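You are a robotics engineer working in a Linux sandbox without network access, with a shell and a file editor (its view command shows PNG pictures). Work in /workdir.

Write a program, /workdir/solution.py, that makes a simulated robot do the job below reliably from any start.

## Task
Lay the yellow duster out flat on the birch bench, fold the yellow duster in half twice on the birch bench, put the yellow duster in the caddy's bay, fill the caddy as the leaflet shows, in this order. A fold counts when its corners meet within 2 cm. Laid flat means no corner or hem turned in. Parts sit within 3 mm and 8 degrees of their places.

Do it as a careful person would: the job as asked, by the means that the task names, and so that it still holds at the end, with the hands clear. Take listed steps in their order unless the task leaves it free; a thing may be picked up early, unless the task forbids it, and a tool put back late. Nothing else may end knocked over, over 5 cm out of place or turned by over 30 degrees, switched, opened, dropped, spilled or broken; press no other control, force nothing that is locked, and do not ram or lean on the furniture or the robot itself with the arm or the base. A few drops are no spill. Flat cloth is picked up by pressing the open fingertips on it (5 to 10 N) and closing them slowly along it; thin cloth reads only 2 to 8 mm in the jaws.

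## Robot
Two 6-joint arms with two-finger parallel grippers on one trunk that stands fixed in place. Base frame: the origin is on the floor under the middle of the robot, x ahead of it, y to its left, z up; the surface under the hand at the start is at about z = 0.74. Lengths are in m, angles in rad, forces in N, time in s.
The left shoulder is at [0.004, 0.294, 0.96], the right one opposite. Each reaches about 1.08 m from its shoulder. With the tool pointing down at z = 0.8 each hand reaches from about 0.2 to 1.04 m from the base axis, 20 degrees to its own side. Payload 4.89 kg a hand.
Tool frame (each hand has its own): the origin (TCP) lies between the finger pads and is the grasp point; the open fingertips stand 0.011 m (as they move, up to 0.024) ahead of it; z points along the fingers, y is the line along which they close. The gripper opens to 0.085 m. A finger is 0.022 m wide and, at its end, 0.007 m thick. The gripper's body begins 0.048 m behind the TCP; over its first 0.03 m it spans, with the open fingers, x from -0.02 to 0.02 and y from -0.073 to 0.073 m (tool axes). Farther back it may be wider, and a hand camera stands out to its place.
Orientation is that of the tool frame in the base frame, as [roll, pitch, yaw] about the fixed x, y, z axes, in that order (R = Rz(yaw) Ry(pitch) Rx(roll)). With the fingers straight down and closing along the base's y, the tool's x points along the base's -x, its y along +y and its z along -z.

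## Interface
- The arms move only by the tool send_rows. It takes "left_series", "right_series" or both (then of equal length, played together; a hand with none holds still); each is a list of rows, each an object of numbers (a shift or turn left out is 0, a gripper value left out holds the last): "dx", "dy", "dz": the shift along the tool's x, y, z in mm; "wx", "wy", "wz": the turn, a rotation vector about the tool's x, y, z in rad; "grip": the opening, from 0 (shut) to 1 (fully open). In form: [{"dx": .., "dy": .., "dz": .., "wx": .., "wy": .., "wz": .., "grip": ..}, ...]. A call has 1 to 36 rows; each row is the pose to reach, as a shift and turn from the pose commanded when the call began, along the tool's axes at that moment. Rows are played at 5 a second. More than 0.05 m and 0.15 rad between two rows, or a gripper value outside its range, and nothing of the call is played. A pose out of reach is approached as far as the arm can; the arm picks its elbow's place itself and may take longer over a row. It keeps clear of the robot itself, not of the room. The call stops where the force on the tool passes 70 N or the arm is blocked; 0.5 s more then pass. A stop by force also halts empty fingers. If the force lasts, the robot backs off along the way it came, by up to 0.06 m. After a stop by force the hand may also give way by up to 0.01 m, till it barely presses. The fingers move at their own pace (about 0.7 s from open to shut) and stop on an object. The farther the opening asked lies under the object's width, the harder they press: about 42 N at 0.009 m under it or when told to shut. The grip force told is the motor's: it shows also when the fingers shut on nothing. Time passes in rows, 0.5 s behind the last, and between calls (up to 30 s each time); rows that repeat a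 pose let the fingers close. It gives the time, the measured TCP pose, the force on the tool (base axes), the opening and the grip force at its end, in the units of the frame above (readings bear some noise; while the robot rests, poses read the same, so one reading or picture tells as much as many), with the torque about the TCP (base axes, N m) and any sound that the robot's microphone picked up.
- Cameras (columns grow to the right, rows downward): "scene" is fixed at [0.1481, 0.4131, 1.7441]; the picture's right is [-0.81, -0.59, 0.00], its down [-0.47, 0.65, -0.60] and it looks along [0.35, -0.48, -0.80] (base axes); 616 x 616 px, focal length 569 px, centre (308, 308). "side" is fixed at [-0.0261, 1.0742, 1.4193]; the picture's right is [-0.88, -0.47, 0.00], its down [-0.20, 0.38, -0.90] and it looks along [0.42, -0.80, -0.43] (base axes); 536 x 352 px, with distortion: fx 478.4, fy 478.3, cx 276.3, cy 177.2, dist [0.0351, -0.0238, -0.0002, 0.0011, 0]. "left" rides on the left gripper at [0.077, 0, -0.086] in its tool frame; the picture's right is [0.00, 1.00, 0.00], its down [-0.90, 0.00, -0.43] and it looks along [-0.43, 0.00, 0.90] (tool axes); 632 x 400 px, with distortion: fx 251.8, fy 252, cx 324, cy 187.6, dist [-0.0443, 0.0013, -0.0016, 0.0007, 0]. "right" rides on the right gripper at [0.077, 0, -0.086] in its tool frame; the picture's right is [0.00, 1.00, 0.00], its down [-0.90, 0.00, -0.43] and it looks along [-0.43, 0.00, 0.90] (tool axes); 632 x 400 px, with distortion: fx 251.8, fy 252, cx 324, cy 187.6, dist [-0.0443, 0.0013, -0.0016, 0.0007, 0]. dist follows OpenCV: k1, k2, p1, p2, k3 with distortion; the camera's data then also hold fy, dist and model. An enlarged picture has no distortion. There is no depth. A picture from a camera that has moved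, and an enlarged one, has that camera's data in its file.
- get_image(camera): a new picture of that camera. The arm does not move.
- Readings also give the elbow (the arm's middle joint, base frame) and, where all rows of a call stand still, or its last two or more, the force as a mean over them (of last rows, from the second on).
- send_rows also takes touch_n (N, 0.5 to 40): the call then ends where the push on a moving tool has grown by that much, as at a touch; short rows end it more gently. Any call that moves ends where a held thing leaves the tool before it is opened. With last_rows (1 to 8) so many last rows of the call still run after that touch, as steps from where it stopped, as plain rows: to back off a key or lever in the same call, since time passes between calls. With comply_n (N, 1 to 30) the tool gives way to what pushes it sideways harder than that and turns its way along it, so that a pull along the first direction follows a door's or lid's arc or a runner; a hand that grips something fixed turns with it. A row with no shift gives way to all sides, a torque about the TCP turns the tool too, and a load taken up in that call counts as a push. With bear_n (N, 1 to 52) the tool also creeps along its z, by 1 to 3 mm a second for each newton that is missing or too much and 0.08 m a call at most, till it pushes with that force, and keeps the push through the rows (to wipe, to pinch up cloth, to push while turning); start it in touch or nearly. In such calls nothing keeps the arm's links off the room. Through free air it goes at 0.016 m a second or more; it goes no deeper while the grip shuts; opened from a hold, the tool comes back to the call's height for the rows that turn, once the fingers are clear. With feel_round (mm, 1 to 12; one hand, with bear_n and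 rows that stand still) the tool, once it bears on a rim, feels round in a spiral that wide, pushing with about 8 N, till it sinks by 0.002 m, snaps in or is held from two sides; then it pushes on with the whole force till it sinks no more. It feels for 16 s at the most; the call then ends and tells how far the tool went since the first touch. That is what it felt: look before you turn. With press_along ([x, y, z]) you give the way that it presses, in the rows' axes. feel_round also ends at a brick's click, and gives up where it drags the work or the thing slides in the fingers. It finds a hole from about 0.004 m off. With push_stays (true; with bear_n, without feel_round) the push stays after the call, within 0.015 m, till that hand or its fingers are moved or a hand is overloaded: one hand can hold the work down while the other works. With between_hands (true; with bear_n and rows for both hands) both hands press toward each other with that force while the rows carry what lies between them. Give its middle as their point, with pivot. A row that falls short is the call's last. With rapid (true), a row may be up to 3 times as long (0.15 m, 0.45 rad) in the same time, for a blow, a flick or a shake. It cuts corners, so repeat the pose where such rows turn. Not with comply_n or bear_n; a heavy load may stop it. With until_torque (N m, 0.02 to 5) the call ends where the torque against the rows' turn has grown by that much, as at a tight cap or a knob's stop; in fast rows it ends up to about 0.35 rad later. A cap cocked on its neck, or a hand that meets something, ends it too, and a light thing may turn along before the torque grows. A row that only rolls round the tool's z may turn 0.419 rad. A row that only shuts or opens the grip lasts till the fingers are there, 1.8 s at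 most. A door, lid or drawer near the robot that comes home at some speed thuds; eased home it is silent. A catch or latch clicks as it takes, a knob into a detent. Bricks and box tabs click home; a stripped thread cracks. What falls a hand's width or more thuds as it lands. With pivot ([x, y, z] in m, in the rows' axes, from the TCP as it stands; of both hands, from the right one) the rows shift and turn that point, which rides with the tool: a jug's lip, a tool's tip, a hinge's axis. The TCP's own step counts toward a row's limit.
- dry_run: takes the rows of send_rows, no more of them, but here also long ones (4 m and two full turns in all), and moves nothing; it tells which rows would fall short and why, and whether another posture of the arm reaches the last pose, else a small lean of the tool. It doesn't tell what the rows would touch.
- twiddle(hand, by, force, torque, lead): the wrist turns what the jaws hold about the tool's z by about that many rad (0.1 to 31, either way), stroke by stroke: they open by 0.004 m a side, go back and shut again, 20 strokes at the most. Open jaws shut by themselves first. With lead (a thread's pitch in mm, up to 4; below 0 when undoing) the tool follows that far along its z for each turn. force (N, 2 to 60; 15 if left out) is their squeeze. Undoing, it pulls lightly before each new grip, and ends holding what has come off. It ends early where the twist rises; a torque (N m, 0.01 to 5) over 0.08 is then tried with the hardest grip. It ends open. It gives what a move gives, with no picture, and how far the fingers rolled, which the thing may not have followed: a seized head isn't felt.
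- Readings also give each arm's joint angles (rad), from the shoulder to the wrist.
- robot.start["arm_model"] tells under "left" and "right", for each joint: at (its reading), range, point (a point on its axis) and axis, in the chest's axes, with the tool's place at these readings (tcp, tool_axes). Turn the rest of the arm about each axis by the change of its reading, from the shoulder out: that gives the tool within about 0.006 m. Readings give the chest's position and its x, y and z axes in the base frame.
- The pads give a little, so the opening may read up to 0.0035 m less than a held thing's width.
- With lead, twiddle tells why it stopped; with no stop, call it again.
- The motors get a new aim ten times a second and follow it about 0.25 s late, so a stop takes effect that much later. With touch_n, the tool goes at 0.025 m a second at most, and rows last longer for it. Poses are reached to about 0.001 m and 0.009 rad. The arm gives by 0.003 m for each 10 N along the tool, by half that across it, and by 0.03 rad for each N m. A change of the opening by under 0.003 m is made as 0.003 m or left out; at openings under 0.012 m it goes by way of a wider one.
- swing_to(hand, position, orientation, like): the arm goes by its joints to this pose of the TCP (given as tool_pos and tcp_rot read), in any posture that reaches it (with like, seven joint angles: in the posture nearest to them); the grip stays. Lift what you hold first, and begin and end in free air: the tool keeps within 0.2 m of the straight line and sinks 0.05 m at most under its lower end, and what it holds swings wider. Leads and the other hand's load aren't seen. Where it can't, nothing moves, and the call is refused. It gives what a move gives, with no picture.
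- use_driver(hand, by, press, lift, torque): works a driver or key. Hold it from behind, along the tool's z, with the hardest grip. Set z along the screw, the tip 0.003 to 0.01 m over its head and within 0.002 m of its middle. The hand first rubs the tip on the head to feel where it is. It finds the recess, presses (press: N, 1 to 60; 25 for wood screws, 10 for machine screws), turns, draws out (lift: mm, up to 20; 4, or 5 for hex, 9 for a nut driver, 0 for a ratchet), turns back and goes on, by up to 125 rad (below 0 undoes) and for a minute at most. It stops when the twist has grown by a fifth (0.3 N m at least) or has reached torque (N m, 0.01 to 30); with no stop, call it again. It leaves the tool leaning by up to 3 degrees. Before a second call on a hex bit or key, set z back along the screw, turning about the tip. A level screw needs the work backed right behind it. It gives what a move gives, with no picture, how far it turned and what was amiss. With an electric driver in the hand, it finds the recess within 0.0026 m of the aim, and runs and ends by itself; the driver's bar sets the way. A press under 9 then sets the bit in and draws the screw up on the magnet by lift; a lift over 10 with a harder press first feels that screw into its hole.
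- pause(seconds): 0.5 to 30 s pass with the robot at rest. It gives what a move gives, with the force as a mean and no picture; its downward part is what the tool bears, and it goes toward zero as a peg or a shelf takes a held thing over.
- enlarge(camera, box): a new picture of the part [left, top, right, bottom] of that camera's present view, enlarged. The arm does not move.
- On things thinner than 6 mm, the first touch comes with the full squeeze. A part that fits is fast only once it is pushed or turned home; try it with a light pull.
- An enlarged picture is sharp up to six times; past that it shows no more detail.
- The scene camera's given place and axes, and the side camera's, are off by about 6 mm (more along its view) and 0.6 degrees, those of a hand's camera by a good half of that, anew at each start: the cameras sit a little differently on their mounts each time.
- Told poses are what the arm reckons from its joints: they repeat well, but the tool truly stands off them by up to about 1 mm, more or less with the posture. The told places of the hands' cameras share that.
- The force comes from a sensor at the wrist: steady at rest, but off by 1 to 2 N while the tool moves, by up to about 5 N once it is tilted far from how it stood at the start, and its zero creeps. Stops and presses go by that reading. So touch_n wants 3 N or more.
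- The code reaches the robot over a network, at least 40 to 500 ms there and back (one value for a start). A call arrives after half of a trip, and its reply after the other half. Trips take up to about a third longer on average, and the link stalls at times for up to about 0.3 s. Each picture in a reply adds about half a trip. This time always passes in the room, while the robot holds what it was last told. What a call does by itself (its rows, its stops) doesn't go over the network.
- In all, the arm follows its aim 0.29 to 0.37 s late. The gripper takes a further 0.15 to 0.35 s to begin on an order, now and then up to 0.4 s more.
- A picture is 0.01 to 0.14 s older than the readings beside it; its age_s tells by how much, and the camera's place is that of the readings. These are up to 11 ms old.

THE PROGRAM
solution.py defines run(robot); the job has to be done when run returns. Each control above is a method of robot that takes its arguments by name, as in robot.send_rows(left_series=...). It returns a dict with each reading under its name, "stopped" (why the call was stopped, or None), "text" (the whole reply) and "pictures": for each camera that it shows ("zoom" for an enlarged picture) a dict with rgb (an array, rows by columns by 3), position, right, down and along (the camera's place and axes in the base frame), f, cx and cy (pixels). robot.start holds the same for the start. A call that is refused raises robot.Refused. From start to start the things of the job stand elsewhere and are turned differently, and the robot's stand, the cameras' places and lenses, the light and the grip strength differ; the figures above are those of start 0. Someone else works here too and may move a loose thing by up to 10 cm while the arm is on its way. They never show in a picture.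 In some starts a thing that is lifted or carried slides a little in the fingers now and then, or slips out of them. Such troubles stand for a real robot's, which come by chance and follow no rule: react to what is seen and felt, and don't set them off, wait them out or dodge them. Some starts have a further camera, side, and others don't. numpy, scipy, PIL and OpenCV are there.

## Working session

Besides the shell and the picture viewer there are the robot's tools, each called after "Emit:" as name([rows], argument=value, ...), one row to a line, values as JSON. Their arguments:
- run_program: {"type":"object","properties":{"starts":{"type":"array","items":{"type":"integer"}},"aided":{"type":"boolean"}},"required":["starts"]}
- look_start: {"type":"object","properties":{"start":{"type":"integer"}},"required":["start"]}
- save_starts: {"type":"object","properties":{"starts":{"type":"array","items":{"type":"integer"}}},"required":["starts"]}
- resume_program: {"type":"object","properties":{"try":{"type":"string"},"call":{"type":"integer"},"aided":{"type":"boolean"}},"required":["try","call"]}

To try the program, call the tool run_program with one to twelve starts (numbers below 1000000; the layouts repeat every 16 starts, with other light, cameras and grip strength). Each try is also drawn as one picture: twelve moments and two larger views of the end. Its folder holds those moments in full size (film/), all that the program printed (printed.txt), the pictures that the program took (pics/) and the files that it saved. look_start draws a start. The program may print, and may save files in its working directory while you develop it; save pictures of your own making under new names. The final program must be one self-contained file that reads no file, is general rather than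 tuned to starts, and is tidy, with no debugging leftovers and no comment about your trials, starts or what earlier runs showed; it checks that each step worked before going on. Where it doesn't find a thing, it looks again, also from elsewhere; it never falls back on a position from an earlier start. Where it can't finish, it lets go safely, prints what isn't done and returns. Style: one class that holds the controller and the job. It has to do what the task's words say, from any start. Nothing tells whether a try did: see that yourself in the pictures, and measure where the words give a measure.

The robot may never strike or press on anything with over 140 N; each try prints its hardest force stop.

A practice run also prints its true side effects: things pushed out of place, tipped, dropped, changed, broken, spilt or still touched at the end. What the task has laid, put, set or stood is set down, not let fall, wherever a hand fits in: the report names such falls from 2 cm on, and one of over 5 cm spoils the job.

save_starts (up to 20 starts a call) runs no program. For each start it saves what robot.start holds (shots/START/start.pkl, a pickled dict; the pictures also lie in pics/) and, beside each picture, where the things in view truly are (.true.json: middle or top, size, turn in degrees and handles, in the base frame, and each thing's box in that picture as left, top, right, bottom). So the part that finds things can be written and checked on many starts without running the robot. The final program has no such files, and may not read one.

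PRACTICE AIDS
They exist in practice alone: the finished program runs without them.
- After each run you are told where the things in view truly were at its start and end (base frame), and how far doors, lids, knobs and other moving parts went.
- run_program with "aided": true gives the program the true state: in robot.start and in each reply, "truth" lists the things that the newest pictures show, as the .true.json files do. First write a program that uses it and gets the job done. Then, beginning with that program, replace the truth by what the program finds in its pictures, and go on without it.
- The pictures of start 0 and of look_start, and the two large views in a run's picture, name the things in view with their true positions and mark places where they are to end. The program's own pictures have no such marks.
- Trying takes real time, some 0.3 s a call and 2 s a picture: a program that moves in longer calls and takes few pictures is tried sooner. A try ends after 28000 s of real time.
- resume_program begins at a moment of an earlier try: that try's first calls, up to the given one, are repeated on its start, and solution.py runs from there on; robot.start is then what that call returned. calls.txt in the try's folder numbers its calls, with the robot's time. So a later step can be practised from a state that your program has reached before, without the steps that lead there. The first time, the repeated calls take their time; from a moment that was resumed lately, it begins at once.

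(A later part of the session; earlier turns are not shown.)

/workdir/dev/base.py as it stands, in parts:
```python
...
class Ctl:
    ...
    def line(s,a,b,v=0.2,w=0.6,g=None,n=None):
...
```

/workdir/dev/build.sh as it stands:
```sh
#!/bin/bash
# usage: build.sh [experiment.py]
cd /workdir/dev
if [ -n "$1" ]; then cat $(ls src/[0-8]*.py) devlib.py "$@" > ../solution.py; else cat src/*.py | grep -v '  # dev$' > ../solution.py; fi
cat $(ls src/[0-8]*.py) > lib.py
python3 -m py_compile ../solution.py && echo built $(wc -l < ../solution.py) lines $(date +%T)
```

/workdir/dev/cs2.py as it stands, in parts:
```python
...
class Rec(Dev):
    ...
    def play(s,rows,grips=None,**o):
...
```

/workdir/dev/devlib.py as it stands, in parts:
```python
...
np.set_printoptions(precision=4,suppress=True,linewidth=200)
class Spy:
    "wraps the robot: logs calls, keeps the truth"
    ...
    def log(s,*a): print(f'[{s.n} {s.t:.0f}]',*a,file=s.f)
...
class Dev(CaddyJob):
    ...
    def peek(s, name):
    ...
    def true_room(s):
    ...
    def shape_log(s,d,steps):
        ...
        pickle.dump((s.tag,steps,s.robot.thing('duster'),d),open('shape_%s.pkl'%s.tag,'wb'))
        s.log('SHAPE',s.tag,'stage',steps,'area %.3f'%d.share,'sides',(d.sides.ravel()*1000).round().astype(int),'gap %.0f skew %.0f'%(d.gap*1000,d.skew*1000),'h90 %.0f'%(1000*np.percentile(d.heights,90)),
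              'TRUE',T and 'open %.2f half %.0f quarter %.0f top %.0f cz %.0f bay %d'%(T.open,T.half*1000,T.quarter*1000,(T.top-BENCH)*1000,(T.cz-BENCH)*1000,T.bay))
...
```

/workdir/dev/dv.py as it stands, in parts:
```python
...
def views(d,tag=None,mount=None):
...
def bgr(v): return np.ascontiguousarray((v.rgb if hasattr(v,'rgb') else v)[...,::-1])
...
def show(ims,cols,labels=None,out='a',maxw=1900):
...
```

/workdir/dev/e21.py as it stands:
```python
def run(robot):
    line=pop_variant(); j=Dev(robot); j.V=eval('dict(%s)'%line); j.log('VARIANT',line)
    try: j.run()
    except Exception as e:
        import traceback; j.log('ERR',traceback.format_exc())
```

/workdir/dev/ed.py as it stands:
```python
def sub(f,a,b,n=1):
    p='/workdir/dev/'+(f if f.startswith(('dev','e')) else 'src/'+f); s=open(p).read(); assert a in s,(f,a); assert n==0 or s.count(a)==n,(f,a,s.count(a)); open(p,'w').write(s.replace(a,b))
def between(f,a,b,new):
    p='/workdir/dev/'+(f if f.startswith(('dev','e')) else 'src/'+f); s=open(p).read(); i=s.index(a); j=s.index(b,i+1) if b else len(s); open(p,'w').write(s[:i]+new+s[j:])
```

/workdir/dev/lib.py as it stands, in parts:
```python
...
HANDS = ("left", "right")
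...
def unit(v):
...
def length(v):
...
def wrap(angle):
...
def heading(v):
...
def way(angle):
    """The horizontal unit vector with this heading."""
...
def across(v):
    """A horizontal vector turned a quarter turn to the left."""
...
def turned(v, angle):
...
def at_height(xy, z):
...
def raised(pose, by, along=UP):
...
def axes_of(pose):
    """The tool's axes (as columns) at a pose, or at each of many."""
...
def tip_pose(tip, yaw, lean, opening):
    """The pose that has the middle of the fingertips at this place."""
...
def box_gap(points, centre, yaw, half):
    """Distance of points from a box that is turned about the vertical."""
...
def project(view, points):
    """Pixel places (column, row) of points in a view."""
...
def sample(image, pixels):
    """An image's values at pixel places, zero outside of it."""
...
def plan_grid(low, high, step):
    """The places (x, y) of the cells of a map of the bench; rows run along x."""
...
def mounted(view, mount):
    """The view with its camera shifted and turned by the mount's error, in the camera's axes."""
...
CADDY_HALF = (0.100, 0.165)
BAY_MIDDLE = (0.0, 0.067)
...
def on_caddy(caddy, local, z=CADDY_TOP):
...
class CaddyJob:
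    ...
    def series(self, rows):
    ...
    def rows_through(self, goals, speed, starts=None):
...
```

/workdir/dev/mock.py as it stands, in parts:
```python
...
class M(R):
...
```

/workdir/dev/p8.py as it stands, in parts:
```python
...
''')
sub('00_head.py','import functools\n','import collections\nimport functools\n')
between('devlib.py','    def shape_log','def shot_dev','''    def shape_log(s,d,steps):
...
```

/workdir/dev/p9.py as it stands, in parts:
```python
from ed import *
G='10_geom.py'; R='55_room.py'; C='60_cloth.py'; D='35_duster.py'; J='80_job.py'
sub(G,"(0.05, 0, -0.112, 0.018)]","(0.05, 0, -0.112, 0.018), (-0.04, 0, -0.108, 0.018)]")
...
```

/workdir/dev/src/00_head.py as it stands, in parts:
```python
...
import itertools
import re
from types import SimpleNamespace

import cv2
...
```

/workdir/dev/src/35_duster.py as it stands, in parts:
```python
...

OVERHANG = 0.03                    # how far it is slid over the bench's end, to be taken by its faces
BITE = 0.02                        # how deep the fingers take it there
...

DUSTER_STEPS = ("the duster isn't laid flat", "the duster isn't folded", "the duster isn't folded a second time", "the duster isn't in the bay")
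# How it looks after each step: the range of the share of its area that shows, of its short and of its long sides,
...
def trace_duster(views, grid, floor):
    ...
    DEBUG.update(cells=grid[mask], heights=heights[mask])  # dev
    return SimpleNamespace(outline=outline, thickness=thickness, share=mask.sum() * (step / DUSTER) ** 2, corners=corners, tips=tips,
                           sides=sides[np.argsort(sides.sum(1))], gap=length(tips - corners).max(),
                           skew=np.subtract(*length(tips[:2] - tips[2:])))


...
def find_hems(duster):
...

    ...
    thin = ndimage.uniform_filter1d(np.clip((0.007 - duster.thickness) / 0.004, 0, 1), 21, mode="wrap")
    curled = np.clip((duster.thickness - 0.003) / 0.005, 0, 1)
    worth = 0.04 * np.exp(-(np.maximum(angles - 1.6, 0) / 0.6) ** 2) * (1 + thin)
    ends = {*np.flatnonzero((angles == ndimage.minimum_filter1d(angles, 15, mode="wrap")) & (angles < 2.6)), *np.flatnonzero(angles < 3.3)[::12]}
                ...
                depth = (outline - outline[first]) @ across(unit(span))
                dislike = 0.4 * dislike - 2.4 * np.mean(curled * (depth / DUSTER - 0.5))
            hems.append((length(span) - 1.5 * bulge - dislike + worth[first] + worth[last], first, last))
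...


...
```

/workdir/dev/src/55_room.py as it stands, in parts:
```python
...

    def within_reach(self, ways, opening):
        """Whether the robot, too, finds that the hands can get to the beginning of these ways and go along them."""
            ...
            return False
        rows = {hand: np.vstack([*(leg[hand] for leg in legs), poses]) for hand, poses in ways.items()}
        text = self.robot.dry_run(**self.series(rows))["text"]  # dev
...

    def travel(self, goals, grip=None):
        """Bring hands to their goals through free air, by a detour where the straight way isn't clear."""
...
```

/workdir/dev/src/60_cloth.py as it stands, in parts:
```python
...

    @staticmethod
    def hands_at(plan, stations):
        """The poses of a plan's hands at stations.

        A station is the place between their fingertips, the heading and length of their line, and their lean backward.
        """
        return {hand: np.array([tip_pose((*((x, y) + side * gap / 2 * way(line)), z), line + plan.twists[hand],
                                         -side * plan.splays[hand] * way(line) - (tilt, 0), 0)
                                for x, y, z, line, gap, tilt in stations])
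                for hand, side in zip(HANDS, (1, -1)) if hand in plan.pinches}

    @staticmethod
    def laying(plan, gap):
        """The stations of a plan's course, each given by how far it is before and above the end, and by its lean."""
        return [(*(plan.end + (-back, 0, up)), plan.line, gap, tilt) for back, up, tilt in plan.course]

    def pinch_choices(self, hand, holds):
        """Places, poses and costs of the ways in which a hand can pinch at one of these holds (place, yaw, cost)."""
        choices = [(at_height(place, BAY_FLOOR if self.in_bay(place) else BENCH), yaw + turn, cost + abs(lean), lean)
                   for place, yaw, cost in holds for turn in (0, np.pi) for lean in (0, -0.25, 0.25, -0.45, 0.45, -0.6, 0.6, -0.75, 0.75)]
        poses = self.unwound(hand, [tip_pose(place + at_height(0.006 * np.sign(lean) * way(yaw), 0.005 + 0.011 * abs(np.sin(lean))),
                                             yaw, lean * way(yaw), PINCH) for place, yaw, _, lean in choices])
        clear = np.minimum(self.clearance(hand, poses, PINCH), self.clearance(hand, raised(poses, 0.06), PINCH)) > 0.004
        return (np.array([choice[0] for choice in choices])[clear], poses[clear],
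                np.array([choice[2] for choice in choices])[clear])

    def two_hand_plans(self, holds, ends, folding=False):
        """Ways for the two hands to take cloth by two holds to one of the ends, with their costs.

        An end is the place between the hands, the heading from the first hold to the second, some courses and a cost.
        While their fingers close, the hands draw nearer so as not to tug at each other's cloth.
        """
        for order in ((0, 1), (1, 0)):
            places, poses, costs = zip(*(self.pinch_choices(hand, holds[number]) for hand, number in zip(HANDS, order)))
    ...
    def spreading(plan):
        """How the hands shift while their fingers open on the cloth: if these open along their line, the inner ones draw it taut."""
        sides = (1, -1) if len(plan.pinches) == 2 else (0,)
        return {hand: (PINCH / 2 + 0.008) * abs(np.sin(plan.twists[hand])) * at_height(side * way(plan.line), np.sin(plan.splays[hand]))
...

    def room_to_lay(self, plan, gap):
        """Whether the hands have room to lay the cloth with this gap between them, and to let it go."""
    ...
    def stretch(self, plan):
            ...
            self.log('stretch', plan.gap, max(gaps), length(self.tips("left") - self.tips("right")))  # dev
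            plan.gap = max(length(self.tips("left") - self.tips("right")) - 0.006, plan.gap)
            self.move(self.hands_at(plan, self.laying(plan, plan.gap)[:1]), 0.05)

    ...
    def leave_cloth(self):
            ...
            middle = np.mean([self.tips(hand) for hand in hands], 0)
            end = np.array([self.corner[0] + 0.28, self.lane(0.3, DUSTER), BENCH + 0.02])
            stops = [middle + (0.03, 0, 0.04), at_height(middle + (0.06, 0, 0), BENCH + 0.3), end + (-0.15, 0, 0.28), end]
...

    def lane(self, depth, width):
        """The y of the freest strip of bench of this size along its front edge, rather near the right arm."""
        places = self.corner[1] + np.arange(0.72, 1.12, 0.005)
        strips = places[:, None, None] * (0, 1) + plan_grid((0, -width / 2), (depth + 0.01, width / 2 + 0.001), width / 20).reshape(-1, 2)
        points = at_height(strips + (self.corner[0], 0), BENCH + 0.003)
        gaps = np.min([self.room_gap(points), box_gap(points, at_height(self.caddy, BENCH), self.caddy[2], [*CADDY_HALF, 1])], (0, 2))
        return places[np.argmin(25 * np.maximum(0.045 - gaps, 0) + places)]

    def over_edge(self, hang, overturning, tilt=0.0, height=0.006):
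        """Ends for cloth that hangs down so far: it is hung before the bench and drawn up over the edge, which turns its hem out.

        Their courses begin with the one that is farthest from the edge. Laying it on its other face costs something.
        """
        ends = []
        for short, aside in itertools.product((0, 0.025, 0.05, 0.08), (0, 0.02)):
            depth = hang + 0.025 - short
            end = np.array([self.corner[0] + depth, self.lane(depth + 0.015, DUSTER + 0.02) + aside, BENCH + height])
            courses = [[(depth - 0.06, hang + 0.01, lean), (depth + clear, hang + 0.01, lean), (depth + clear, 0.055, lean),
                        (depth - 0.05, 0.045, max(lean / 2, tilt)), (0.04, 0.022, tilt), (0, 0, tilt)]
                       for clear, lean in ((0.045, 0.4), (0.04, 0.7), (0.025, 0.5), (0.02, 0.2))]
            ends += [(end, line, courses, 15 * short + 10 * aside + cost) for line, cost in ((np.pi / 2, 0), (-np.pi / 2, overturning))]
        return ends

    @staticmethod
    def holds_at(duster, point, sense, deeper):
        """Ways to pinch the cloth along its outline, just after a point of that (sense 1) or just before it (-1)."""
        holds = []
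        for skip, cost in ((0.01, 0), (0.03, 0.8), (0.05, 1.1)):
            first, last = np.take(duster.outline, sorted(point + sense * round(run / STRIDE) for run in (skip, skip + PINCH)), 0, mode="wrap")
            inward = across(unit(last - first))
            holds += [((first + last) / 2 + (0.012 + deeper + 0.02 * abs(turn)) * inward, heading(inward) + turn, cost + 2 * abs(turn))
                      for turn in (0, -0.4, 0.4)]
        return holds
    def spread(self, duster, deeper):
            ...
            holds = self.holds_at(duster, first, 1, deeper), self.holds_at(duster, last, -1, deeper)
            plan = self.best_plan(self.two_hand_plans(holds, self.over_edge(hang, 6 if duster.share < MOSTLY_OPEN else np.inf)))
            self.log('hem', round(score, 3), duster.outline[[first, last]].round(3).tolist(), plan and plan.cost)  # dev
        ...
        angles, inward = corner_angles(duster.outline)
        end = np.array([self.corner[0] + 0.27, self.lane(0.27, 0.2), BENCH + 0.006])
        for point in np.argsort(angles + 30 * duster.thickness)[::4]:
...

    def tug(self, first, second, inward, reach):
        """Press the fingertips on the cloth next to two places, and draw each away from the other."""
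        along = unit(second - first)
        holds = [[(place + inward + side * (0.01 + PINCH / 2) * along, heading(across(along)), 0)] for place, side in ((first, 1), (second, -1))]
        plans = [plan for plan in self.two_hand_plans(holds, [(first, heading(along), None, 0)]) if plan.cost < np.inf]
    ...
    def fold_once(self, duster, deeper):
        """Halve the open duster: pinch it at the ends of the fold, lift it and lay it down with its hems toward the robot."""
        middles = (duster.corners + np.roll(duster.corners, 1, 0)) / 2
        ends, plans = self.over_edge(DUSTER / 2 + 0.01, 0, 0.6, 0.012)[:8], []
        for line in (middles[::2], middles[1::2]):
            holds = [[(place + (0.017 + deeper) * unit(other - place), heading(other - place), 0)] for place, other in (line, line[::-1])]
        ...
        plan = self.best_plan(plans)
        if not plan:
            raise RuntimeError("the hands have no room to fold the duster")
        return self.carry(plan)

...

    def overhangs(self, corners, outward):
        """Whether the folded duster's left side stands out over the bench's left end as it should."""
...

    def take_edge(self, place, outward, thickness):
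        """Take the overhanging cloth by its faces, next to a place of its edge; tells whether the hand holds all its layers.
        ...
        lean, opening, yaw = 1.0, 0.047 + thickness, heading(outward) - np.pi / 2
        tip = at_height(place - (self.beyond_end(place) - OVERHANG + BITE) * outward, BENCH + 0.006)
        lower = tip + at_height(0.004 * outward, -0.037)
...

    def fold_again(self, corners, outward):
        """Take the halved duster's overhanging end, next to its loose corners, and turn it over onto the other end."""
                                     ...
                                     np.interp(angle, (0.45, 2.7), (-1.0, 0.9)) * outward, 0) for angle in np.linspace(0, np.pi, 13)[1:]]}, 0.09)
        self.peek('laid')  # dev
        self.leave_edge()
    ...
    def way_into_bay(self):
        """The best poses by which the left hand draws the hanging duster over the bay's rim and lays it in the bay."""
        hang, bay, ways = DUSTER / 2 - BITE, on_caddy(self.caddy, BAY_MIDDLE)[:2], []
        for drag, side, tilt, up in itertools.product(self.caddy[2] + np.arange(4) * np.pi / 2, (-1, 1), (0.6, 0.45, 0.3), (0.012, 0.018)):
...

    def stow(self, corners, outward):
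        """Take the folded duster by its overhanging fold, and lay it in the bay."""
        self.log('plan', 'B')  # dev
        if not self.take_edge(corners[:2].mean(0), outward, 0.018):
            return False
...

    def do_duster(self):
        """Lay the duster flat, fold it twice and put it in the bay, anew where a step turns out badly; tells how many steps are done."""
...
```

```bash
cd /workdir/dev; cp -r src src_bak8; cat > p1.py <<'E'
from ed import *
sub('00_head.py','import re\n','import re\nimport time\n')
between('35_duster.py','OVERHANG = 0.03','DUSTER_STEPS','''OVERHANGS = (0.024, 0.03)          # how far it is slid over the bench's end to be taken by its faces, once and twice folded
INSETS = (0.04, 0.069)             # how far from its near corner it is taken there
HANDHOLD = 0.01                    # how far beyond the bench's end the fingertips meet
HALF_OPEN = 0.62                   # from this share of its area on, it is no longer laid on its other face
MOSTLY_OPEN = 0.75                 # from this one on, its hems are looked after
ROUNDS = 80                        # how often it is handled at the most
PATIENCE = 24000                   # and for how many seconds of real time

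''')
sub('35_duster.py','''    return SimpleNamespace(outline=outline, thickness=thickness, share=mask.sum() * (step / DUSTER) ** 2, corners=corners, tips=tips,
                           sides=sides[np.argsort(sides.sum(1))], gap=length(tips - corners).max(),
                           skew=np.subtract(*length(tips[:2] - tips[2:])))''','''    return SimpleNamespace(outline=outline, thickness=thickness, curled=np.clip((thickness - 0.003) / 0.005, 0, 1),
                           share=mask.sum() * (step / DUSTER) ** 2, corners=corners, tips=tips, sides=sides[np.argsort(sides.sum(1))],
                           gap=length(tips - corners).max(), skew=np.subtract(*length(tips[:2] - tips[2:])))''')
sub('35_duster.py','''    curled = np.clip((duster.thickness - 0.003) / 0.005, 0, 1)
''','')
sub('35_duster.py','np.mean(curled * (depth','np.mean(duster.curled * (depth')
F='60_cloth.py'
sub(F,'''        return (np.array([choice[0] for choice in choices])[clear], poses[clear],
                np.array([choice[2] for choice in choices])[clear])''','''        cramped = np.maximum(0.41 - length((poses[:, :3] - 0.242 * axes_of(poses)[:, :, 2] - self.shoulder[hand])[:, :2]), 0)
        places, _, costs, _ = map(np.array, zip(*choices))
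        return places[clear], poses[clear], (costs + 15 * cramped)[clear]''')
between(F,'        sides = (1, -1) if len(plan.pinches) == 2 else (0,)','    def room_to_lay','''        shifts = {}
        for hand, side in zip(plan.pinches, (1, -1) if len(plan.pinches) == 2 else (0,)):
            closing, share = across(way(plan.line + plan.twists[hand])), -np.sin(plan.twists[hand])
            shifts[hand] = (PINCH / 2 + 0.008) * at_height(side * share * closing, abs(share) * np.sin(plan.splays[hand]))
        return shifts

''')
sub(F,'''            plan.gap = max(length(self.tips("left") - self.tips("right")) - 0.006, plan.gap)
''','''            taut = max(length(self.tips("left") - self.tips("right")) - 0.006, plan.gap)
            plan.gap = next((gap for gap in np.linspace(taut, plan.gap, 4) if self.reaches(self.hands_at(plan, self.laying(plan, gap)))), plan.gap)
''')
between(F,'    def lane(self','    @staticmethod\n    def holds_at','''    def lane(self, depth, width):
        """The y of the freest strip of bench of this size along its front edge, rather near the right arm, and its gap to the caddy."""
        places = self.corner[1] + np.arange(0.72, 1.12, 0.005)
        strips = places[:, None, None] * (0, 1) + plan_grid((0, -width / 2), (depth + 0.01, width / 2 + 0.001), width / 20).reshape(-1, 2)
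        points = at_height(strips + (self.corner[0], 0), BENCH + 0.003)
        gaps = np.min([self.room_gap(points) + 0.04, box_gap(points, at_height(self.caddy, BENCH), self.caddy[2], [*CADDY_HALF, 1])], (0, 2))
        best = np.argmin(25 * np.maximum(0.055 - gaps, 0) + places)
        return places[best], gaps[best]

    def over_edge(self, hang, overturning, tilt=0.0, height=0.006):
        """Ends for cloth that hangs down so far: it is hung before the bench and drawn up over the edge, which turns its hem out.

        Their courses begin with the one that is farthest from the edge. Laying it on its other face costs something.
        """
        ends = []
        high = 0 if tilt else self.V.get('high', 0)  # dev
        for short, aside in itertools.product((0, 0.02, 0.045, 0.08), (0, 0.02)):
            depth = hang + 0.025 - short
            lane, gap = self.lane(depth + 0.015, DUSTER + 0.02)
            end, cost = np.array([self.corner[0] + depth, lane + aside, BENCH + height]), 15 * short + 10 * aside + 30 * max(0.035 - gap, 0)
            courses = [[(depth - 0.06, hang + 0.01, lean), (depth + clear, hang + 0.01, lean), (depth + clear, 0.055 + high, lean),
                        (depth - 0.05, 0.045 + high, max(lean / 2, tilt)), (0.04, 0.022 + high / 2, tilt), (0, 0, tilt)]
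                       for clear, lean in ((0.045, 0.4), (0.04, 0.7), (0.025, 0.5), (0.02, 0.2))]
            ends += [(end, np.pi / 2, courses, cost), (end, -np.pi / 2, courses, cost + overturning)]
        return ends

''')
sub(F,'self.lane(0.3, DUSTER), BENCH','self.lane(0.3, DUSTER)[0], BENCH')
sub(F,'self.lane(0.27, 0.2), BENCH','self.lane(0.27, 0.2)[0], BENCH')
sub(F,'''    @staticmethod
    def holds_at(duster, point, sense, deeper):''','''    def holds_at(self, duster, point, sense, deeper):''')
sub(F,'''        holds = []
        for skip, cost in''','''        holds = []
        best = sense * self.V.get('turn', 0) * (duster.share > HALF_OPEN)  # dev
        for skip, cost in''')
sub(F,'cost + 2 * abs(turn))\n                      for turn in (0, -0.4, 0.4)]','cost + 2 * abs(turn - best))\n                      for turn in (0, -0.4, 0.4)]')
sub(F,'6 if duster.share < MOSTLY_OPEN else','6 if duster.share < HALF_OPEN else')
sub(F,'''    def tug(self, first''','''    @staticmethod
    def sliding(place, yaw, shift, turn=0):
        """The first and the last pose of open fingertips that slide cloth along the bench."""
        return np.array([tip_pose(at_height(place + share * shift, BENCH + 0.008), yaw + share * turn, (0, 0), OPEN) for share in (0, 1)])

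    def slide(self, start, end):
        self.travel({"left": raised(start, 0.04)}, OPEN)
        self.lead({"left": start}, 0.08)
        self.play({"left": [start] * 5 + [*self.rows_through({"left": end}, 0.09)["left"], end, end]}, bear_n=4)
        self.lead({"left": raised(self.aim["left"], 0.06)}, 0.12)
        self.duster = self.duster + end[:2] - start[:2]

    def unroll(self, duster):
        """Slide the open duster away from a hem that is turned under, which rolls that out; tells whether there is one, and room for it."""
        pull = np.mean(duster.curled[:, None] * way(corner_angles(duster.outline)[1]), 0)
        if duster.share < MOSTLY_OPEN or length(pull) < 0.065:
            return False
        following = np.roll(duster.corners, -1, 0)
        outwards = across(unit(duster.corners - following))
        side = np.argmax(outwards @ pull)
        place = (duster.corners[side] + following[side]) / 2 - 0.018 * outwards[side]
        for run, turn in sorted(itertools.product((0.11, 0.09, 0.075, 0.06), np.arange(-3, 4) * 0.15), key=lambda pair: -pair[0] * np.cos(pair[1])):
            shift = run * way(heading(pull) + turn)
            outline, poses = duster.outline + shift, self.sliding(place, heading(outwards[side]), shift)
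            room = min(self.room_gap(at_height(outline, BENCH + 0.003)).min(), outline[:, 0].min() - self.corner[0], -self.beyond_end(outline).max() - 0.04)
            if room > -0.003 and self.leeway({"left": poses}, OPEN).min() > 0.006 and self.within_reach({"left": poses}, OPEN):
                self.log('plan', shift, 'D')  # dev
                self.slide(*poses)
                return True
        self.log('plan', pull, 'd0')  # dev
        return False

    def tug(self, first''')
between(F,'    def overhangs(self','    def take_edge','''    def slide_out(self, corners, outward, overhang, missing):
        """Slide the folded duster till it overhangs the bench's left end; the fingers draw it, for it would buckle if they pushed."""
        place = corners[:2].mean(0) - (overhang + 0.024) * outward if missing > 0 else corners[2:].mean(0) + 0.024 * outward
        aside = self.corner[0] + 0.115 - place[0]
        self.log('plan', missing, 's')  # dev
        if missing > 0.04:
            shift, turn = (aside, 0.003 - 0.024 - self.beyond_end(place)), wrap(np.pi / 2 - heading(outward))
        else:
            shift, turn = (aside * (abs(aside) > 0.03), missing + 0.006 * np.sign(missing)), 0
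        self.slide(*self.sliding(place, heading(outward), np.array(shift), turn))

''')
sub(F,'(self.beyond_end(place) - OVERHANG + BITE)','(self.beyond_end(place) - HANDHOLD)')
between(F,'    def fold_again(self','        self.peek(\'laid\')','''    def fold_again(self, corners, outward, hold):
        """Take the halved duster's overhanging end, next to its loose corners, and turn it over onto the other end.

        The hand comes down from the far side, which draws that end taut.
        """
        self.log('plan', 'G')  # dev
        if not self.take_edge(hold, outward, 0.007):
            return False
        start, far = self.tips("left"), at_height(-across(outward), 0)
        goal = at_height(corners[2] + hold - corners[1] + ((hold - start[:2]) @ outward + 0.005) * outward, BENCH + 0.012)
        self.lead({"left": [tip_pose(start + (goal - start) * (1 - np.cos(angle)) / 2 + 0.088 * np.sin(angle) * UP
                                     + np.interp(angle, (0.9, 2, 2.5, np.pi), (0, 0.018, 0.018, 0)) * far, self.aim["left"][3],
                                     np.interp(angle, (0.45, 2.7), (-1.0, 0.9)) * outward, 0) for angle in np.linspace(0, np.pi, 13)[1:]]}, 0.09)
''')
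sub(F,'DUSTER / 2 - BITE,','DUSTER / 2 - OVERHANGS[1] + HANDHOLD,')
sub(F,'def stow(self, corners, outward):','def stow(self, corners, outward, hold):')
sub(F,'self.take_edge(corners[:2].mean(0), outward, 0.018)','self.take_edge(hold, outward, 0.018)')
between(F,'    def do_duster(self)',None,'''    def flatten(self, duster, flat, strokes):
        """Do the next thing that helps the open duster to lie flat and square; gives the new count of such strokes, or 0 if nothing helps."""
        if not flat and strokes < 1 and self.unroll(duster):
            return 1
        if strokes < 2 and duster.share > 0.925 and duster.gap < 0.02:
            self.smooth(duster)
            return 2
        if flat and strokes < 4 and abs(duster.skew) > 0.0065:
            self.square(duster)
            return strokes + 1
        return 0

    def handle_folded(self, duster, folds, strokes):
        """Slide the folded duster to where the hand can take it, or else take it to its next step; gives the new count of slides."""
        corners, outward = from_left(duster.corners, DUSTER / folds)
        hold = corners[1] - INSETS[folds - 1] * across(outward)
        missing = OVERHANGS[folds - 1] - self.beyond_end(hold)
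        if abs(missing) > (0.0052 if strokes < 3 else 0.009) or (strokes < 3 and not 0 < corners[1, 0] - self.corner[0] < 0.1):
            self.slide_out(corners, outward, OVERHANGS[folds - 1], missing)
            return strokes + 1
        (self.fold_again if folds == 1 else self.stow)(corners, outward, hold)
        return 0

    def do_duster(self):
        """Lay the duster flat, fold it twice and put it in the bay, anew where a step turns out badly; tells how many steps are done."""
        steps = strokes = misses = 0
        deadline = time.monotonic() + PATIENCE
        for rounds_left in range(ROUNDS, -1, -1):
            try:
                self.tag = 'it%d' % (ROUNDS - rounds_left)  # dev
                duster = self.see_duster()
                steps = next(number for number in (steps + 1, steps, 0) if self.shows(duster, number))
                if self.shape_log(duster, steps): break  # dev
                if steps == 4 or not rounds_left or time.monotonic() > deadline:
                    break
                if steps >= 2 and strokes < 7:
                    strokes = self.handle_folded(duster, steps - 1, strokes)
                elif steps < 2 and (strokes := self.flatten(duster, steps == 1, strokes)):
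                    steps = 0
                else:
                    steps, strokes = int(steps == 1), 0
                    misses = 0 if (self.fold_once if steps else self.spread)(duster, 0.006 * (misses % 3)) else misses + 1
            except RuntimeError as trouble:
                self.log('TROUBLE', trouble)  # dev
                self.leave_cloth()
                misses += 1
                if misses > 12:
                    raise
        return steps
''')
G='55_room.py'
between(G,'        rows = {hand: np.vstack([*(leg[hand] for leg in legs), poses])','    def travel','''        return self.reaches({hand: np.vstack([*(leg[hand] for leg in legs), poses]) for hand, poses in ways.items()})

''')
sub(G,'''    def within_reach(self''','''    def reaches(self, rows):
        """Whether the robot finds that the hands can go from where they are through these poses."""
        text = self.robot.dry_run(**self.series(rows))["text"]  # dev
        if "fall short" in text: self.log('DRY', text[:200])  # dev
        return "fall short" not in text  # dev
        return "fall short" not in self.robot.dry_run(**self.series(rows))["text"]

    def within_reach(self''')
sub('devlib.py',"s.log('SHAPE',s.tag,","s.log('WALL',round(time.monotonic()-T0),round(time.time()-T1),round(time.process_time())); s.log('SHAPE',s.tag,")
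sub('devlib.py',"class Spy:","T0=time.monotonic(); T1=time.time()\nclass Spy:")
E
python3 p1.py; ./build.sh e21.py; grep -n "def fake" -A12 t12.py; grep -n "lane(" *.py | grep -v "^lib\|^p1" | cut -c1-80
```

```text
built 2145 lines 06:58:05
13:def fake(mid,yaw,a,b):
14-    c=mid+turned(np.array([(-a,-b),(a,-b),(a,b),(-a,b)])/2,yaw)
15-    o=np.vstack([np.linspace(p,q,int(length(q-p)/STRIDE),endpoint=False) for p,q in zip(c,np.roll(c,-1,0))])
16-    return SimpleNamespace(outline=o,thickness=np.full(len(o),.002),corners=c,tips=c)
17-if __name__=='__main__':
18-  for k in map(int,sys.argv[1:]):
19-    j=Dev(R(k)); j.log=lambda *a:0
20-    try: j.true_room()
21-    except Exception as e: print(k,'no truth',e); continue
22-    j.variant='E'; j.aim={h:j.parked(h) for h in HANDS}; out=[]; got=[]
23-    def carry(p,*a): got.append(p); j.spine=p.drag; out.append('k%d c%.1f e%.2f s%s'%(p.courses.index(p.course),p.cost,p.end[0]-j.corner[0],list(p.splays.values())))
24-    j.carry=carry
25-    mid,yaw=np.array([j.corner[0]+.16,j.lane(.3,.295)]),0
cs2.py:53:    n=j.cloth.n; X=x.reshape(n,n,3); o=at_height(j.corner+(.13,j.lane(
cs2.py:63:    mid=np.array([j.corner[0]+dx,j.lane(.3,.295)]); j.cloth.flat(mid,y
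cs3.py:4:    n,c,mu,yaw=a; j=setup(14,n=n,c=c,mu=mu); j.rate=.16; t=time.time();
cs4.py:4:    c=j.corner; mid=np.array([c[0]+.16,j.lane(.3,.295)]); j.cloth.flat(
e4.py:5:    spot,yaw=j.free_lane(); j.log('spot',spot,yaw,'corner',j.corner)
e6.py:19:    spot=j.free_lane()[0]
p8.py:123:            end = np.array([self.corner[0] + 0.28, self.lane(0.3, DUST
t1.py:20:    print(k,j.free_lane(),j.corner); j.spread_once(D); print(t1-t,time.
t12.py:25:    mid,yaw=np.array([j.corner[0]+.16,j.lane(.3,.295)]),0
t14.py:6:    mid,cost,yaw=min([(*j.lane(0.14,y),y) for y in np.arange(-.45,.46,.
t16.py:6:        mid,cost=j.lane(np.array([.07,.14]),np.radians(line+90)); n=0; 
t19.py:4:mid,cost,yaw=min([(*j.lane(0.14,y),y) for y in np.arange(-.45,.46,.15)]
t23.py:4:    mid=np.array([j.corner[0]+.16,j.lane(.3,.295)]); j.fold(fake(mid,0,
t24.py:3:mid=np.array([j.corner[0]+.16,j.lane(.3,.295)]); j.fold(fake(mid,0,.275
t47.py:10:        j.slide_out(fake(np.array([j.corner[0]+.1,j.lane(.3,.295)]),0.
t49.py:18:    j.move({h:j.parked(h) for h in HANDS}); o=j.corner+(0,1.31); mid=n
t49.py:19:    j.script=[F(mid+(.05,0),.5,.2,.26,.55,gap=.05),F(mid,0,.275,.275),
t5.py:4:    m,y=j.free_lane(); print(k,m,y)
t51.py:7:    mid=np.array([j.corner[0]+.17,j.lane(.3,.295)]); j.face('left',at_h
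t52.py:5:    mid=np.array([j.corner[0]+.17,j.lane(.3,.295)]); j.face('left',at_h
t59.py:11:    y=j.lane(.303,.295); out=[]
```

```bash
cd /workdir/dev; sed -i 's/j.lane(.3,.295)/j.lane(.3,.295)[0]/g' cs2.py cs3.py cs4.py t49.py t12.py; sed -i 's/thickness=np.full(len(o),.002),corners/thickness=np.full(len(o),.002),curled=np.zeros(len(o)),corners/' t12.py
cat > t61.py <<'E'
from mock import *
import traceback
from multiprocessing import Pool
def F(mid,yaw,a,b,share=None,skew=0,gap=.003,tuck=None):
    d=fake(mid,yaw,a,b); d.share=share or a*b/DUSTER**2; s=length(d.corners-np.roll(d.corners,1,0)).reshape(2,2).T
    d.sides=s[np.argsort(s.sum(1))]; d.gap=gap; d.skew=skew
    if tuck is not None: n=len(d.outline)//4; d.curled[tuck*n:(tuck+1)*n]=1; d.thickness=.002+.006*d.curled
    return d
class J(Dev):
    def see_duster(s):
        d=s.script.pop(0); d=d() if callable(d) else d; s.duster=d.corners.mean(0); s.face('left',at_height(d.corners.mean(0),BENCH),.4); return d
    def shape_log(s,d,steps): s.log('SHAPE',steps); return not s.script
    def look(s,*a): return None
    def sight_caddy(s,v): return True
    def note(s,**k): pass
    def corners_log(s,n): pass
def one(k):
    j=J(M(k)); L=[]; j.log=lambda *a:L.append(a); j.V=dict(peek=1,turn=.4*(k%2),high=.05*(k//2%2))
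    try: j.true_room()
    except Exception as e: return (k,'no truth',e)
    j.move({h:j.parked(h) for h in HANDS}); o=j.corner+(0,1.31); mid=np.array([j.corner[0]+.162,j.lane(.3,.295)[0]])
    here=lambda **k:(lambda:F(j.duster,0,.275,.275,**k))
    j.script=[F(mid+(.05,0),.5,.2,.26,.55,gap=.05),F(mid-(0,.015),0,.275,.245,tuck=2),F(mid-(0,.015),0,.275,.245,tuck=2),F(mid+(0,.015),0,.275,.245,tuck=0),here(),here(skew=.01),here(),
      F(np.array([j.corner[0]+.118,j.lane(.2,.295)[0]]),0.03,.137,.275),F(o+(.115,.034-.1375-.008),0,.137,.259),F(o+(.115,.012-.1375-.002),0,.137,.271),
      F(o+(.105,.024-.1375-.004),0.13,.137,.267),F(o+(.105,-.175),0,.137,.14),F(o+(.105,.03-.069-.006),0,.137,.125),F(on_caddy(j.caddy,BAY_MIDDLE)[:2],j.caddy[2],.137,.14)]
    t=time.time()
    try:
        r=j.do_duster(); j.stand_clear()
        f=lambda a:(('%s%s'%(a[-1],np.round(np.array(a[1])*1000)) if len(a)==3 else 'E%.2f,c%.1f'%(a[7][0]-j.corner[0],a[2]) if a[-1]=='E' else a[-1]) if a[0]=='plan' else str(a[1]) if a[0]=='SHAPE' else 't%d'%min(a[2],1) if a[0]=='tug' else str(a))
        return '%d %d lane %.2f '%(k,r,mid[1]-j.corner[1])+' '.join(f(a) for a in L if a[0] in('SHAPE','plan','TROUBLE','tug'))+' t%.0f cpu %.0f'%(j.robot.t,time.time()-t)
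    except Exception: return k,traceback.format_exc()[-900:]
if __name__=='__main__':
    for r in Pool(2).imap(one,list(map(int,sys.argv[1:]))): print(r)
E
time timeout 560 python3 -u t61.py $(seq 0 15)
```

```text
0 4 lane 1.01 0 X 0 D[  12. -109.] 0 E0.24,c1.2 0 D[-24.  87.] 1 t1 t1 1 t1 1 ('TROUBLE', RuntimeError('the hands have no room to fold the duster')) 2 s167.0 2 s-10.0 2 s12.0 2 G 3 s137.0 3 B 4 t316 cpu 13
1 4 lane 0.87 0 X 0 D[ 30. -69.] 0 E0.29,c0.4 0 D[  4. 110.] 1 t1 t1 1 t1 1 F 2 s332.0 2 s-10.0 2 s12.0 2 G 3 s137.0 3 B 4 t337 cpu 3
2 4 lane 0.93 0 X 0 D[ -3. -75.] 0 E0.29,c0.4 0 D[-10.  89.] 1 t1 t0 1 t1 1 F 2 s287.0 2 s-10.0 2 s12.0 2 G 3 s137.0 3 B 4 t328 cpu 3
3 4 lane 0.87 0 X 0 D[-25. -71.] 0 E0.29,c0.4 0 D[  4. 110.] 1 t1 t1 1 t1 1 F 2 s332.0 2 s-10.0 2 s12.0 2 G 3 s137.0 3 B 4 t338 cpu 3
4 4 lane 0.97 0 X 0 D[-14. -74.] 0 E0.29,c0.4 0 D[-24.  87.] 1 t1 t1 1 t1 1 F 2 s237.0 2 s-10.0 2 s12.0 2 G 3 s137.0 3 B 4 t329 cpu 3
5 4 lane 0.92 0 X 0 D[ -2. -60.] 0 E0.29,c0.4 0 D[-13. 109.] 1 t1 t0 1 t1 1 F 2 s282.0 2 s-10.0 2 s12.0 2 G 3 s137.0 3 B 4 t324 cpu 3
6 4 lane 0.94 0 X 0 D[-25. -71.] 0 E0.29,c0.4 0 D[-24.  87.] 1 t1 t0 1 t1 1 F 2 s257.0 2 s-10.0 2 s12.0 2 G 3 s137.0 3 B 4 t322 cpu 3
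7 4 lane 0.89 0 X 0 D[ 30. -69.] 0 E0.29,c0.4 0 D[  4. 110.] 1 t1 t0 1 t1 1 F 2 s307.0 2 s-10.0 2 s12.0 2 G 3 s137.0 3 B 4 t330 cpu 4
8 4 lane 0.99 0 X 0 D[ -2. -60.] 0 E0.29,c0.4 0 D[-24.  87.] 1 t1 t0 1 t1 1 F 2 s212.0 2 s-10.0 2 s12.0 2 G 3 s137.0 3 B 4 t314 cpu 3
9 4 lane 0.88 0 X 0 D[-25. -71.] 0 E0.29,c0.4 0 D[  4. 110.] 1 t1 t1 1 t1 1 F 2 s327.0 2 s-10.0 2 s12.0 2 G 3 s137.0 3 B 4 t338 cpu 4
10 4 lane 0.98 0 X 0 D[ -2. -60.] 0 E0.29,c0.4 0 D[-24.  87.] 1 t1 t1 1 t1 1 F 2 s207.0 2 s-10.0 2 s12.0 2 G 3 s137.0 3 B 4 t333 cpu 3
11 4 lane 0.91 0 X 0 D[ 30. -69.] 0 E0.29,c0.4 0 D[-13. 109.] 1 t1 t0 1 t1 1 F 2 s292.0 2 s-10.0 2 s12.0 2 G 3 s137.0 3 B 4 t326 cpu 3
12 4 lane 0.95 0 X 0 D[ -3. -75.] 0 E0.29,c0.4 0 D[-24.  87.] 1 t1 t1 1 t1 1 F 2 s252.0 2 s-10.0 2 s12.0 2 G 3 s137.0 3 B 4 t330 cpu 3
13 4 lane 1.03 0 X 0 D[  -4. -110.] 0 E0.24,c1.1 0 D[-24.  87.] 1 t1 t1 1 t1 1 F 2 s132.0 2 s-10.0 2 s12.0 2 G 3 s137.0 3 B 4 t333 cpu 5
14 4 lane 0.88 0 X 0 D[ 30. -69.] 0 E0.29,c0.4 0 D[  4. 110.] 1 t1 t0 1 t1 1 F 2 s317.0 2 s-10.0 2 s12.0 2 G 3 s137.0 3 B 4 t328 cpu 3
15 4 lane 0.97 0 X 0 D[ 30. -69.] 0 E0.27,c0.7 0 D[-24.  87.] 1 t1 t1 1 t1 1 F 2 s232.0 2 s-10.0 2 s12.0 2 G 3 s137.0 3 B 4 t330 cpu 6
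real	0m34.813s
user	1m0.986s
sys	0m0.785s
```

```bash
cd /workdir/dev; cat > p2.py <<'E'
from ed import *
F='60_cloth.py'
between(F,'    def lane(self','    def over_edge','''    def flat_gap(self, places, soft):
        """How far places on the bench are from the caddy; other things, which cloth may brush, count as so much farther off."""
        points = at_height(places, BENCH + 0.003)
        return np.minimum(self.room_gap(points) + soft, box_gap(points, at_height(self.caddy, BENCH), self.caddy[2], [*CADDY_HALF, 1]))

    def lane(self, depth, width):
        """The y of the freest strip of bench of this size along its front edge, rather near the right arm, and its gap to the caddy."""
        places = self.corner[1] + np.arange(0.72, 1.12, 0.005)
        strips = places[:, None, None] * (0, 1) + plan_grid((0, -width / 2), (depth + 0.01, width / 2 + 0.001), width / 20).reshape(-1, 2)
        gaps = self.flat_gap(strips + (self.corner[0], 0), 0.04).min(1)
        best = np.argmin(25 * np.maximum(0.055 - gaps, 0) + places)
        return places[best], gaps[best]

''')
between(F,'        for run, turn in sorted(','                self.log(\'plan\', shift','''        for run, turn in sorted(itertools.product((0.11, 0.09, 0.075, 0.06), np.arange(-3, 4) * 0.15), key=lambda pair: -pair[0] * np.cos(1.5 * pair[1])):
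            shift = run * way(heading(pull) + turn)
            outline, poses = duster.outline + shift, self.sliding(place, heading(outwards[side]), shift)
            room = np.min([self.flat_gap(outline, 0), outline[:, 0] - self.corner[0], -0.04 - self.beyond_end(outline)])
            if room > -0.003 and self.leeway({"left": poses}, OPEN).min() > 0.006 and self.within_reach({"left": poses}, OPEN):
''')
sub(F,'''        holds = [[(place + inward + side * (0.01 + PINCH / 2) * along, heading(across(along)), 0)] for place, side in ((first, 1), (second, -1))]''',
'''        holds = [[(place + depth * inward + side * (0.01 + PINCH / 2) * along, heading(across(along)), depth) for depth in (1, 2.2)]
                 for place, side in ((first, 1), (second, -1))]''')
sub(F,'''        if not plan:
            raise RuntimeError("the hands have no room to fold the duster")
        return self.carry(plan)''','''        if not plan: self.log('TROUBLE no fold plan')  # dev
        return self.carry(plan) if plan else self.spread(duster, deeper)''')
sub(F,'''lay it down with its hems toward the robot."""''','''lay it down with its hems toward the robot.

        Where the hands have no room for that, it is laid out anew.
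        """''')
E
python3 p2.py; ./build.sh e21.py;  time timeout 560 python3 -u t61.py $(seq 0 15)
```

```text
built 2152 lines 06:59:48
0 4 lane 1.01 0 X 0 d0[ -10. -246.] E0.24,c1.2 0 d0[ -10. -246.] E0.24,c1.2 0 D[-24.  87.] 1 t1 t1 1 t1 1 E0.24,c1.3 2 s167.0 2 s-10.0 2 s12.0 2 G 3 s137.0 3 B 4 t390 cpu 23
1 4 lane 0.87 0 X 0 D[ -2. -60.] 0 E0.29,c0.4 0 D[  4. 110.] 1 t1 t1 1 t1 1 F 2 s332.0 2 s-10.0 2 s12.0 2 G 3 s137.0 3 B 4 t336 cpu 3
2 4 lane 0.93 0 X 0 D[-14. -74.] 0 E0.29,c0.4 0 D[-10.  89.] 1 t1 t1 1 t1 1 F 2 s287.0 2 s-10.0 2 s12.0 2 G 3 s137.0 3 B 4 t337 cpu 3
3 4 lane 0.87 0 X 0 D[-25. -71.] 0 E0.29,c0.4 0 D[  4. 110.] 1 t1 t1 1 t1 1 F 2 s332.0 2 s-10.0 2 s12.0 2 G 3 s137.0 3 B 4 t338 cpu 3
4 4 lane 0.97 0 X 0 D[-25. -71.] 0 E0.29,c0.4 0 D[-24.  87.] 1 t1 t1 1 t1 1 F 2 s237.0 2 s-10.0 2 s12.0 2 G 3 s137.0 3 B 4 t328 cpu 3
5 4 lane 0.92 0 X 0 D[ -2. -60.] 0 E0.29,c0.4 0 D[-13. 109.] 1 t1 t1 1 t1 1 F 2 s282.0 2 s-10.0 2 s12.0 2 G 3 s137.0 3 B 4 t334 cpu 4
6 4 lane 0.94 0 X 0 D[-25. -71.] 0 E0.29,c0.4 0 D[-24.  87.] 1 t1 t1 1 t1 1 F 2 s257.0 2 s-10.0 2 s12.0 2 G 3 s137.0 3 B 4 t334 cpu 3
7 4 lane 0.89 0 X 0 D[ -2. -60.] 0 E0.29,c0.4 0 D[  4. 110.] 1 t1 t1 1 t1 1 F 2 s307.0 2 s-10.0 2 s12.0 2 G 3 s137.0 3 B 4 t342 cpu 4
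8 4 lane 0.99 0 X 0 D[ -2. -60.] 0 E0.29,c0.4 0 D[-24.  87.] 1 t1 t1 1 t1 1 F 2 s212.0 2 s-10.0 2 s12.0 2 G 3 s137.0 3 B 4 t325 cpu 3
9 4 lane 0.88 0 X 0 D[ -2. -60.] 0 E0.29,c0.4 0 D[  4. 110.] 1 t1 t1 1 t1 1 F 2 s327.0 2 s-10.0 2 s12.0 2 G 3 s137.0 3 B 4 t338 cpu 3
10 4 lane 0.98 0 X 0 D[ -2. -60.] 0 E0.29,c0.4 0 D[-24.  87.] 1 t1 t1 1 t1 1 F 2 s207.0 2 s-10.0 2 s12.0 2 G 3 s137.0 3 B 4 t331 cpu 3
11 4 lane 0.91 0 X 0 D[ -2. -60.] 0 E0.29,c0.4 0 D[-13. 109.] 1 t1 t1 1 t1 1 F 2 s292.0 2 s-10.0 2 s12.0 2 G 3 s137.0 3 B 4 t335 cpu 3
12 4 lane 0.95 0 X 0 D[-25. -71.] 0 E0.29,c0.4 0 D[-24.  87.] 1 t1 t1 1 t1 1 F 2 s252.0 2 s-10.0 2 s12.0 2 G 3 s137.0 3 B 4 t330 cpu 3
13 4 lane 1.03 0 X 0 d0[ -10. -246.] E0.24,c1.1 0 d0[ -10. -246.] E0.24,c1.1 0 D[-24.  87.] 1 t1 t1 1 t1 1 F 2 s132.0 2 s-10.0 2 s12.0 2 G 3 s137.0 3 B 4 t363 cpu 6
14 4 lane 0.88 0 X 0 D[ -2. -60.] 0 E0.29,c0.4 0 D[  4. 110.] 1 t1 t1 1 t1 1 F 2 s317.0 2 s-10.0 2 s12.0 2 G 3 s137.0 3 B 4 t334 cpu 3
15 4 lane 0.97 0 X 0 D[ -2. -60.] 0 E0.27,c0.7 0 D[-24.  87.] 1 t1 t1 1 t1 1 F 2 s232.0 2 s-10.0 2 s12.0 2 G 3 s137.0 3 B 4 t330 cpu 5
real	0m39.460s
user	1m12.872s
sys	0m0.677s
```

```bash
cd /workdir/dev; cat > t62.py <<'E'
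from dv import *
ims=[]
for d,tag in(('053_start141','it7'),('053_start144','it7')):
    v=views(d,tag)[0]; v=mounted(v,v.mount); S=v.state; c=S['corner']; g=plan_grid(c+(-.05,.6),c+(.55,1.36),.001)
    im=bgr(sample(v.rgb,project(v,at_height(g,.742))))[::-1,::-1].copy()
    P=lambda p:np.int32((c+(.55,1.36)-np.array(p)[...,:2])*1000)[...,::-1].copy()
    H=S['blocks']['shirt']
    for z in np.unique(H[:,2].round(2)):
        Q=H[np.abs(H[:,2]-z)<.006]
        if len(Q)>2: cv2.polylines(im,[cv2.convexHull(P(Q))],1,(0,0,255),1)
    print(np.unique((H[:,2]-BENCH).round(3)))
    cv2.polylines(im,[P(S['caddy'][:2]+turned(np.array([(1,1),(1,-1),(-1,-1),(-1,1)])*CADDY_HALF,S['caddy'][2]))],1,(255,0,0),1)
    for y in np.arange(.7,1.31,.1): cv2.putText(im,'%.1f'%y,tuple(P(c+(-.02,y)).tolist()),0,.4,(0,255,0)); cv2.line(im,tuple(P(c+(0,y)).tolist()),tuple(P(c+(.4,y)).tolist()),(0,255,0))
    ims.append(im)
show(ims,2)
E
timeout 100 python3 -u t62.py; grep -n "def find_shirt" -A22 src/27_room.py; grep -h "plan cost" ../runs/053_start141/log.txt ../runs/053_start144/log.txt | cut -c1-170
```

```text
[-0.05  0.04  0.08]
[-0.05  0.04  0.08]
52:def find_shirt(views, corner):
53-    """A hull round the heaped shirt, or None."""
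54-    grid = plan_grid(corner, corner + BENCH_SIZE, 0.004)
55-    cells = grid[largest_patch(ndimage.binary_opening(paint_map(views, at_height(grid, BENCH + 0.015), "shirt") > 0.6))]
56-    if len(cells) < 700:
57-        return None
58-    rim = cells[np.argmax(cells @ way(np.arange(12) * np.pi / 6).T, 0)]
59-    points = [at_height(rim, BENCH - 0.05), at_height(rim, BENCH + 0.04), at_height((rim + rim.mean(0)) / 2, BENCH + 0.08)]
60-    return spatial.ConvexHull(np.vstack(points))
61-
62-
63-def largest_patch(mask):
64-    labels, count = ndimage.label(mask)
65-    return ndimage.binary_fill_holes(labels == 1 + np.argmax(np.bincount(labels.ravel())[1:])) if count else mask
[42 81] plan cost 1.665677632574966 splay {'left': 0, 'right': 0.5} first 0.04017628185586708 [0.6176 0.366  0.746 ] course 0 E
[77 169] plan cost 2.3178603818755388 splay {'left': 0, 'right': 0.5} first -2.9856229279545254 [0.5643 0.451  0.746 ] course 1 E
[100 230] plan cost 2.5261816368274506 splay {'left': 0, 'right': 0.7} first -3.0582073842229502 [0.6228 0.386  0.746 ] course 0 E
[129 324] plan cost 1.0610004584910864 splay {'left': 0.5, 'right': 0.25} first 0.26747658797347007 [0.564 0.436 0.746] course 0 E
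[152 388] plan cost 6.26052694726505 splay {'left': 0, 'right': 0.25} first 2.571613940077504 [0.5891 0.416  0.746 ] course 1 X
[184 462] plan cost 1.2246059022847695 splay {'left': 0, 'right': 0.25} first -0.5541999605211796 [0.5891 0.401  0.746 ] course 0 E
[223 559] plan cost 0.8209275759447153 splay {'left': 0, 'right': 0.25} first 0.09259299434188271 [0.5891 0.416  0.746 ] course 0 E
[42 82] plan cost 0.6616355223160287 splay {'left': 0, 'right': 0.25} first -0.29682385523021326 [0.5614 0.399  0.746 ] course 1 E
[81 158] plan cost 5.740793093941 splay {'left': 0, 'right': 0.25} first 1.858249081334336 [0.5617 0.399  0.746 ] course 1 X
[104 247] plan cost 5.775323156014467 splay {'left': 0, 'right': 0.5} first 2.055016182046594 [0.5611 0.399  0.746 ] course 1 X
[127 303] plan cost 0.6411295761161668 splay {'left': 0, 'right': 0.25} first -0.17550971824241637 [0.5659 0.399  0.746 ] course 1 E
[150 366] plan cost 0.5752631822293759 splay {'left': 0, 'right': 0.25} first 0.09475743510601069 [0.5614 0.399  0.746 ] course 1 E
[173 427] plan cost 0.4254965622026624 splay {'left': 0, 'right': 0.25} first 0.15576445312966164 [0.5602 0.399  0.746 ] course 1 E
[216 531] plan cost 0.5178441873431883 splay {'left': 0, 'right': 0.25} first 0.05092037325463405 [0.5601 0.399  0.746 ] course 1 E
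[239 593] plan cost -0.3179899764561477 splay {'left': 0, 'right': 0.25} first 1.5634186336735336 [0.56  0.399 0.746] course 1 E
```

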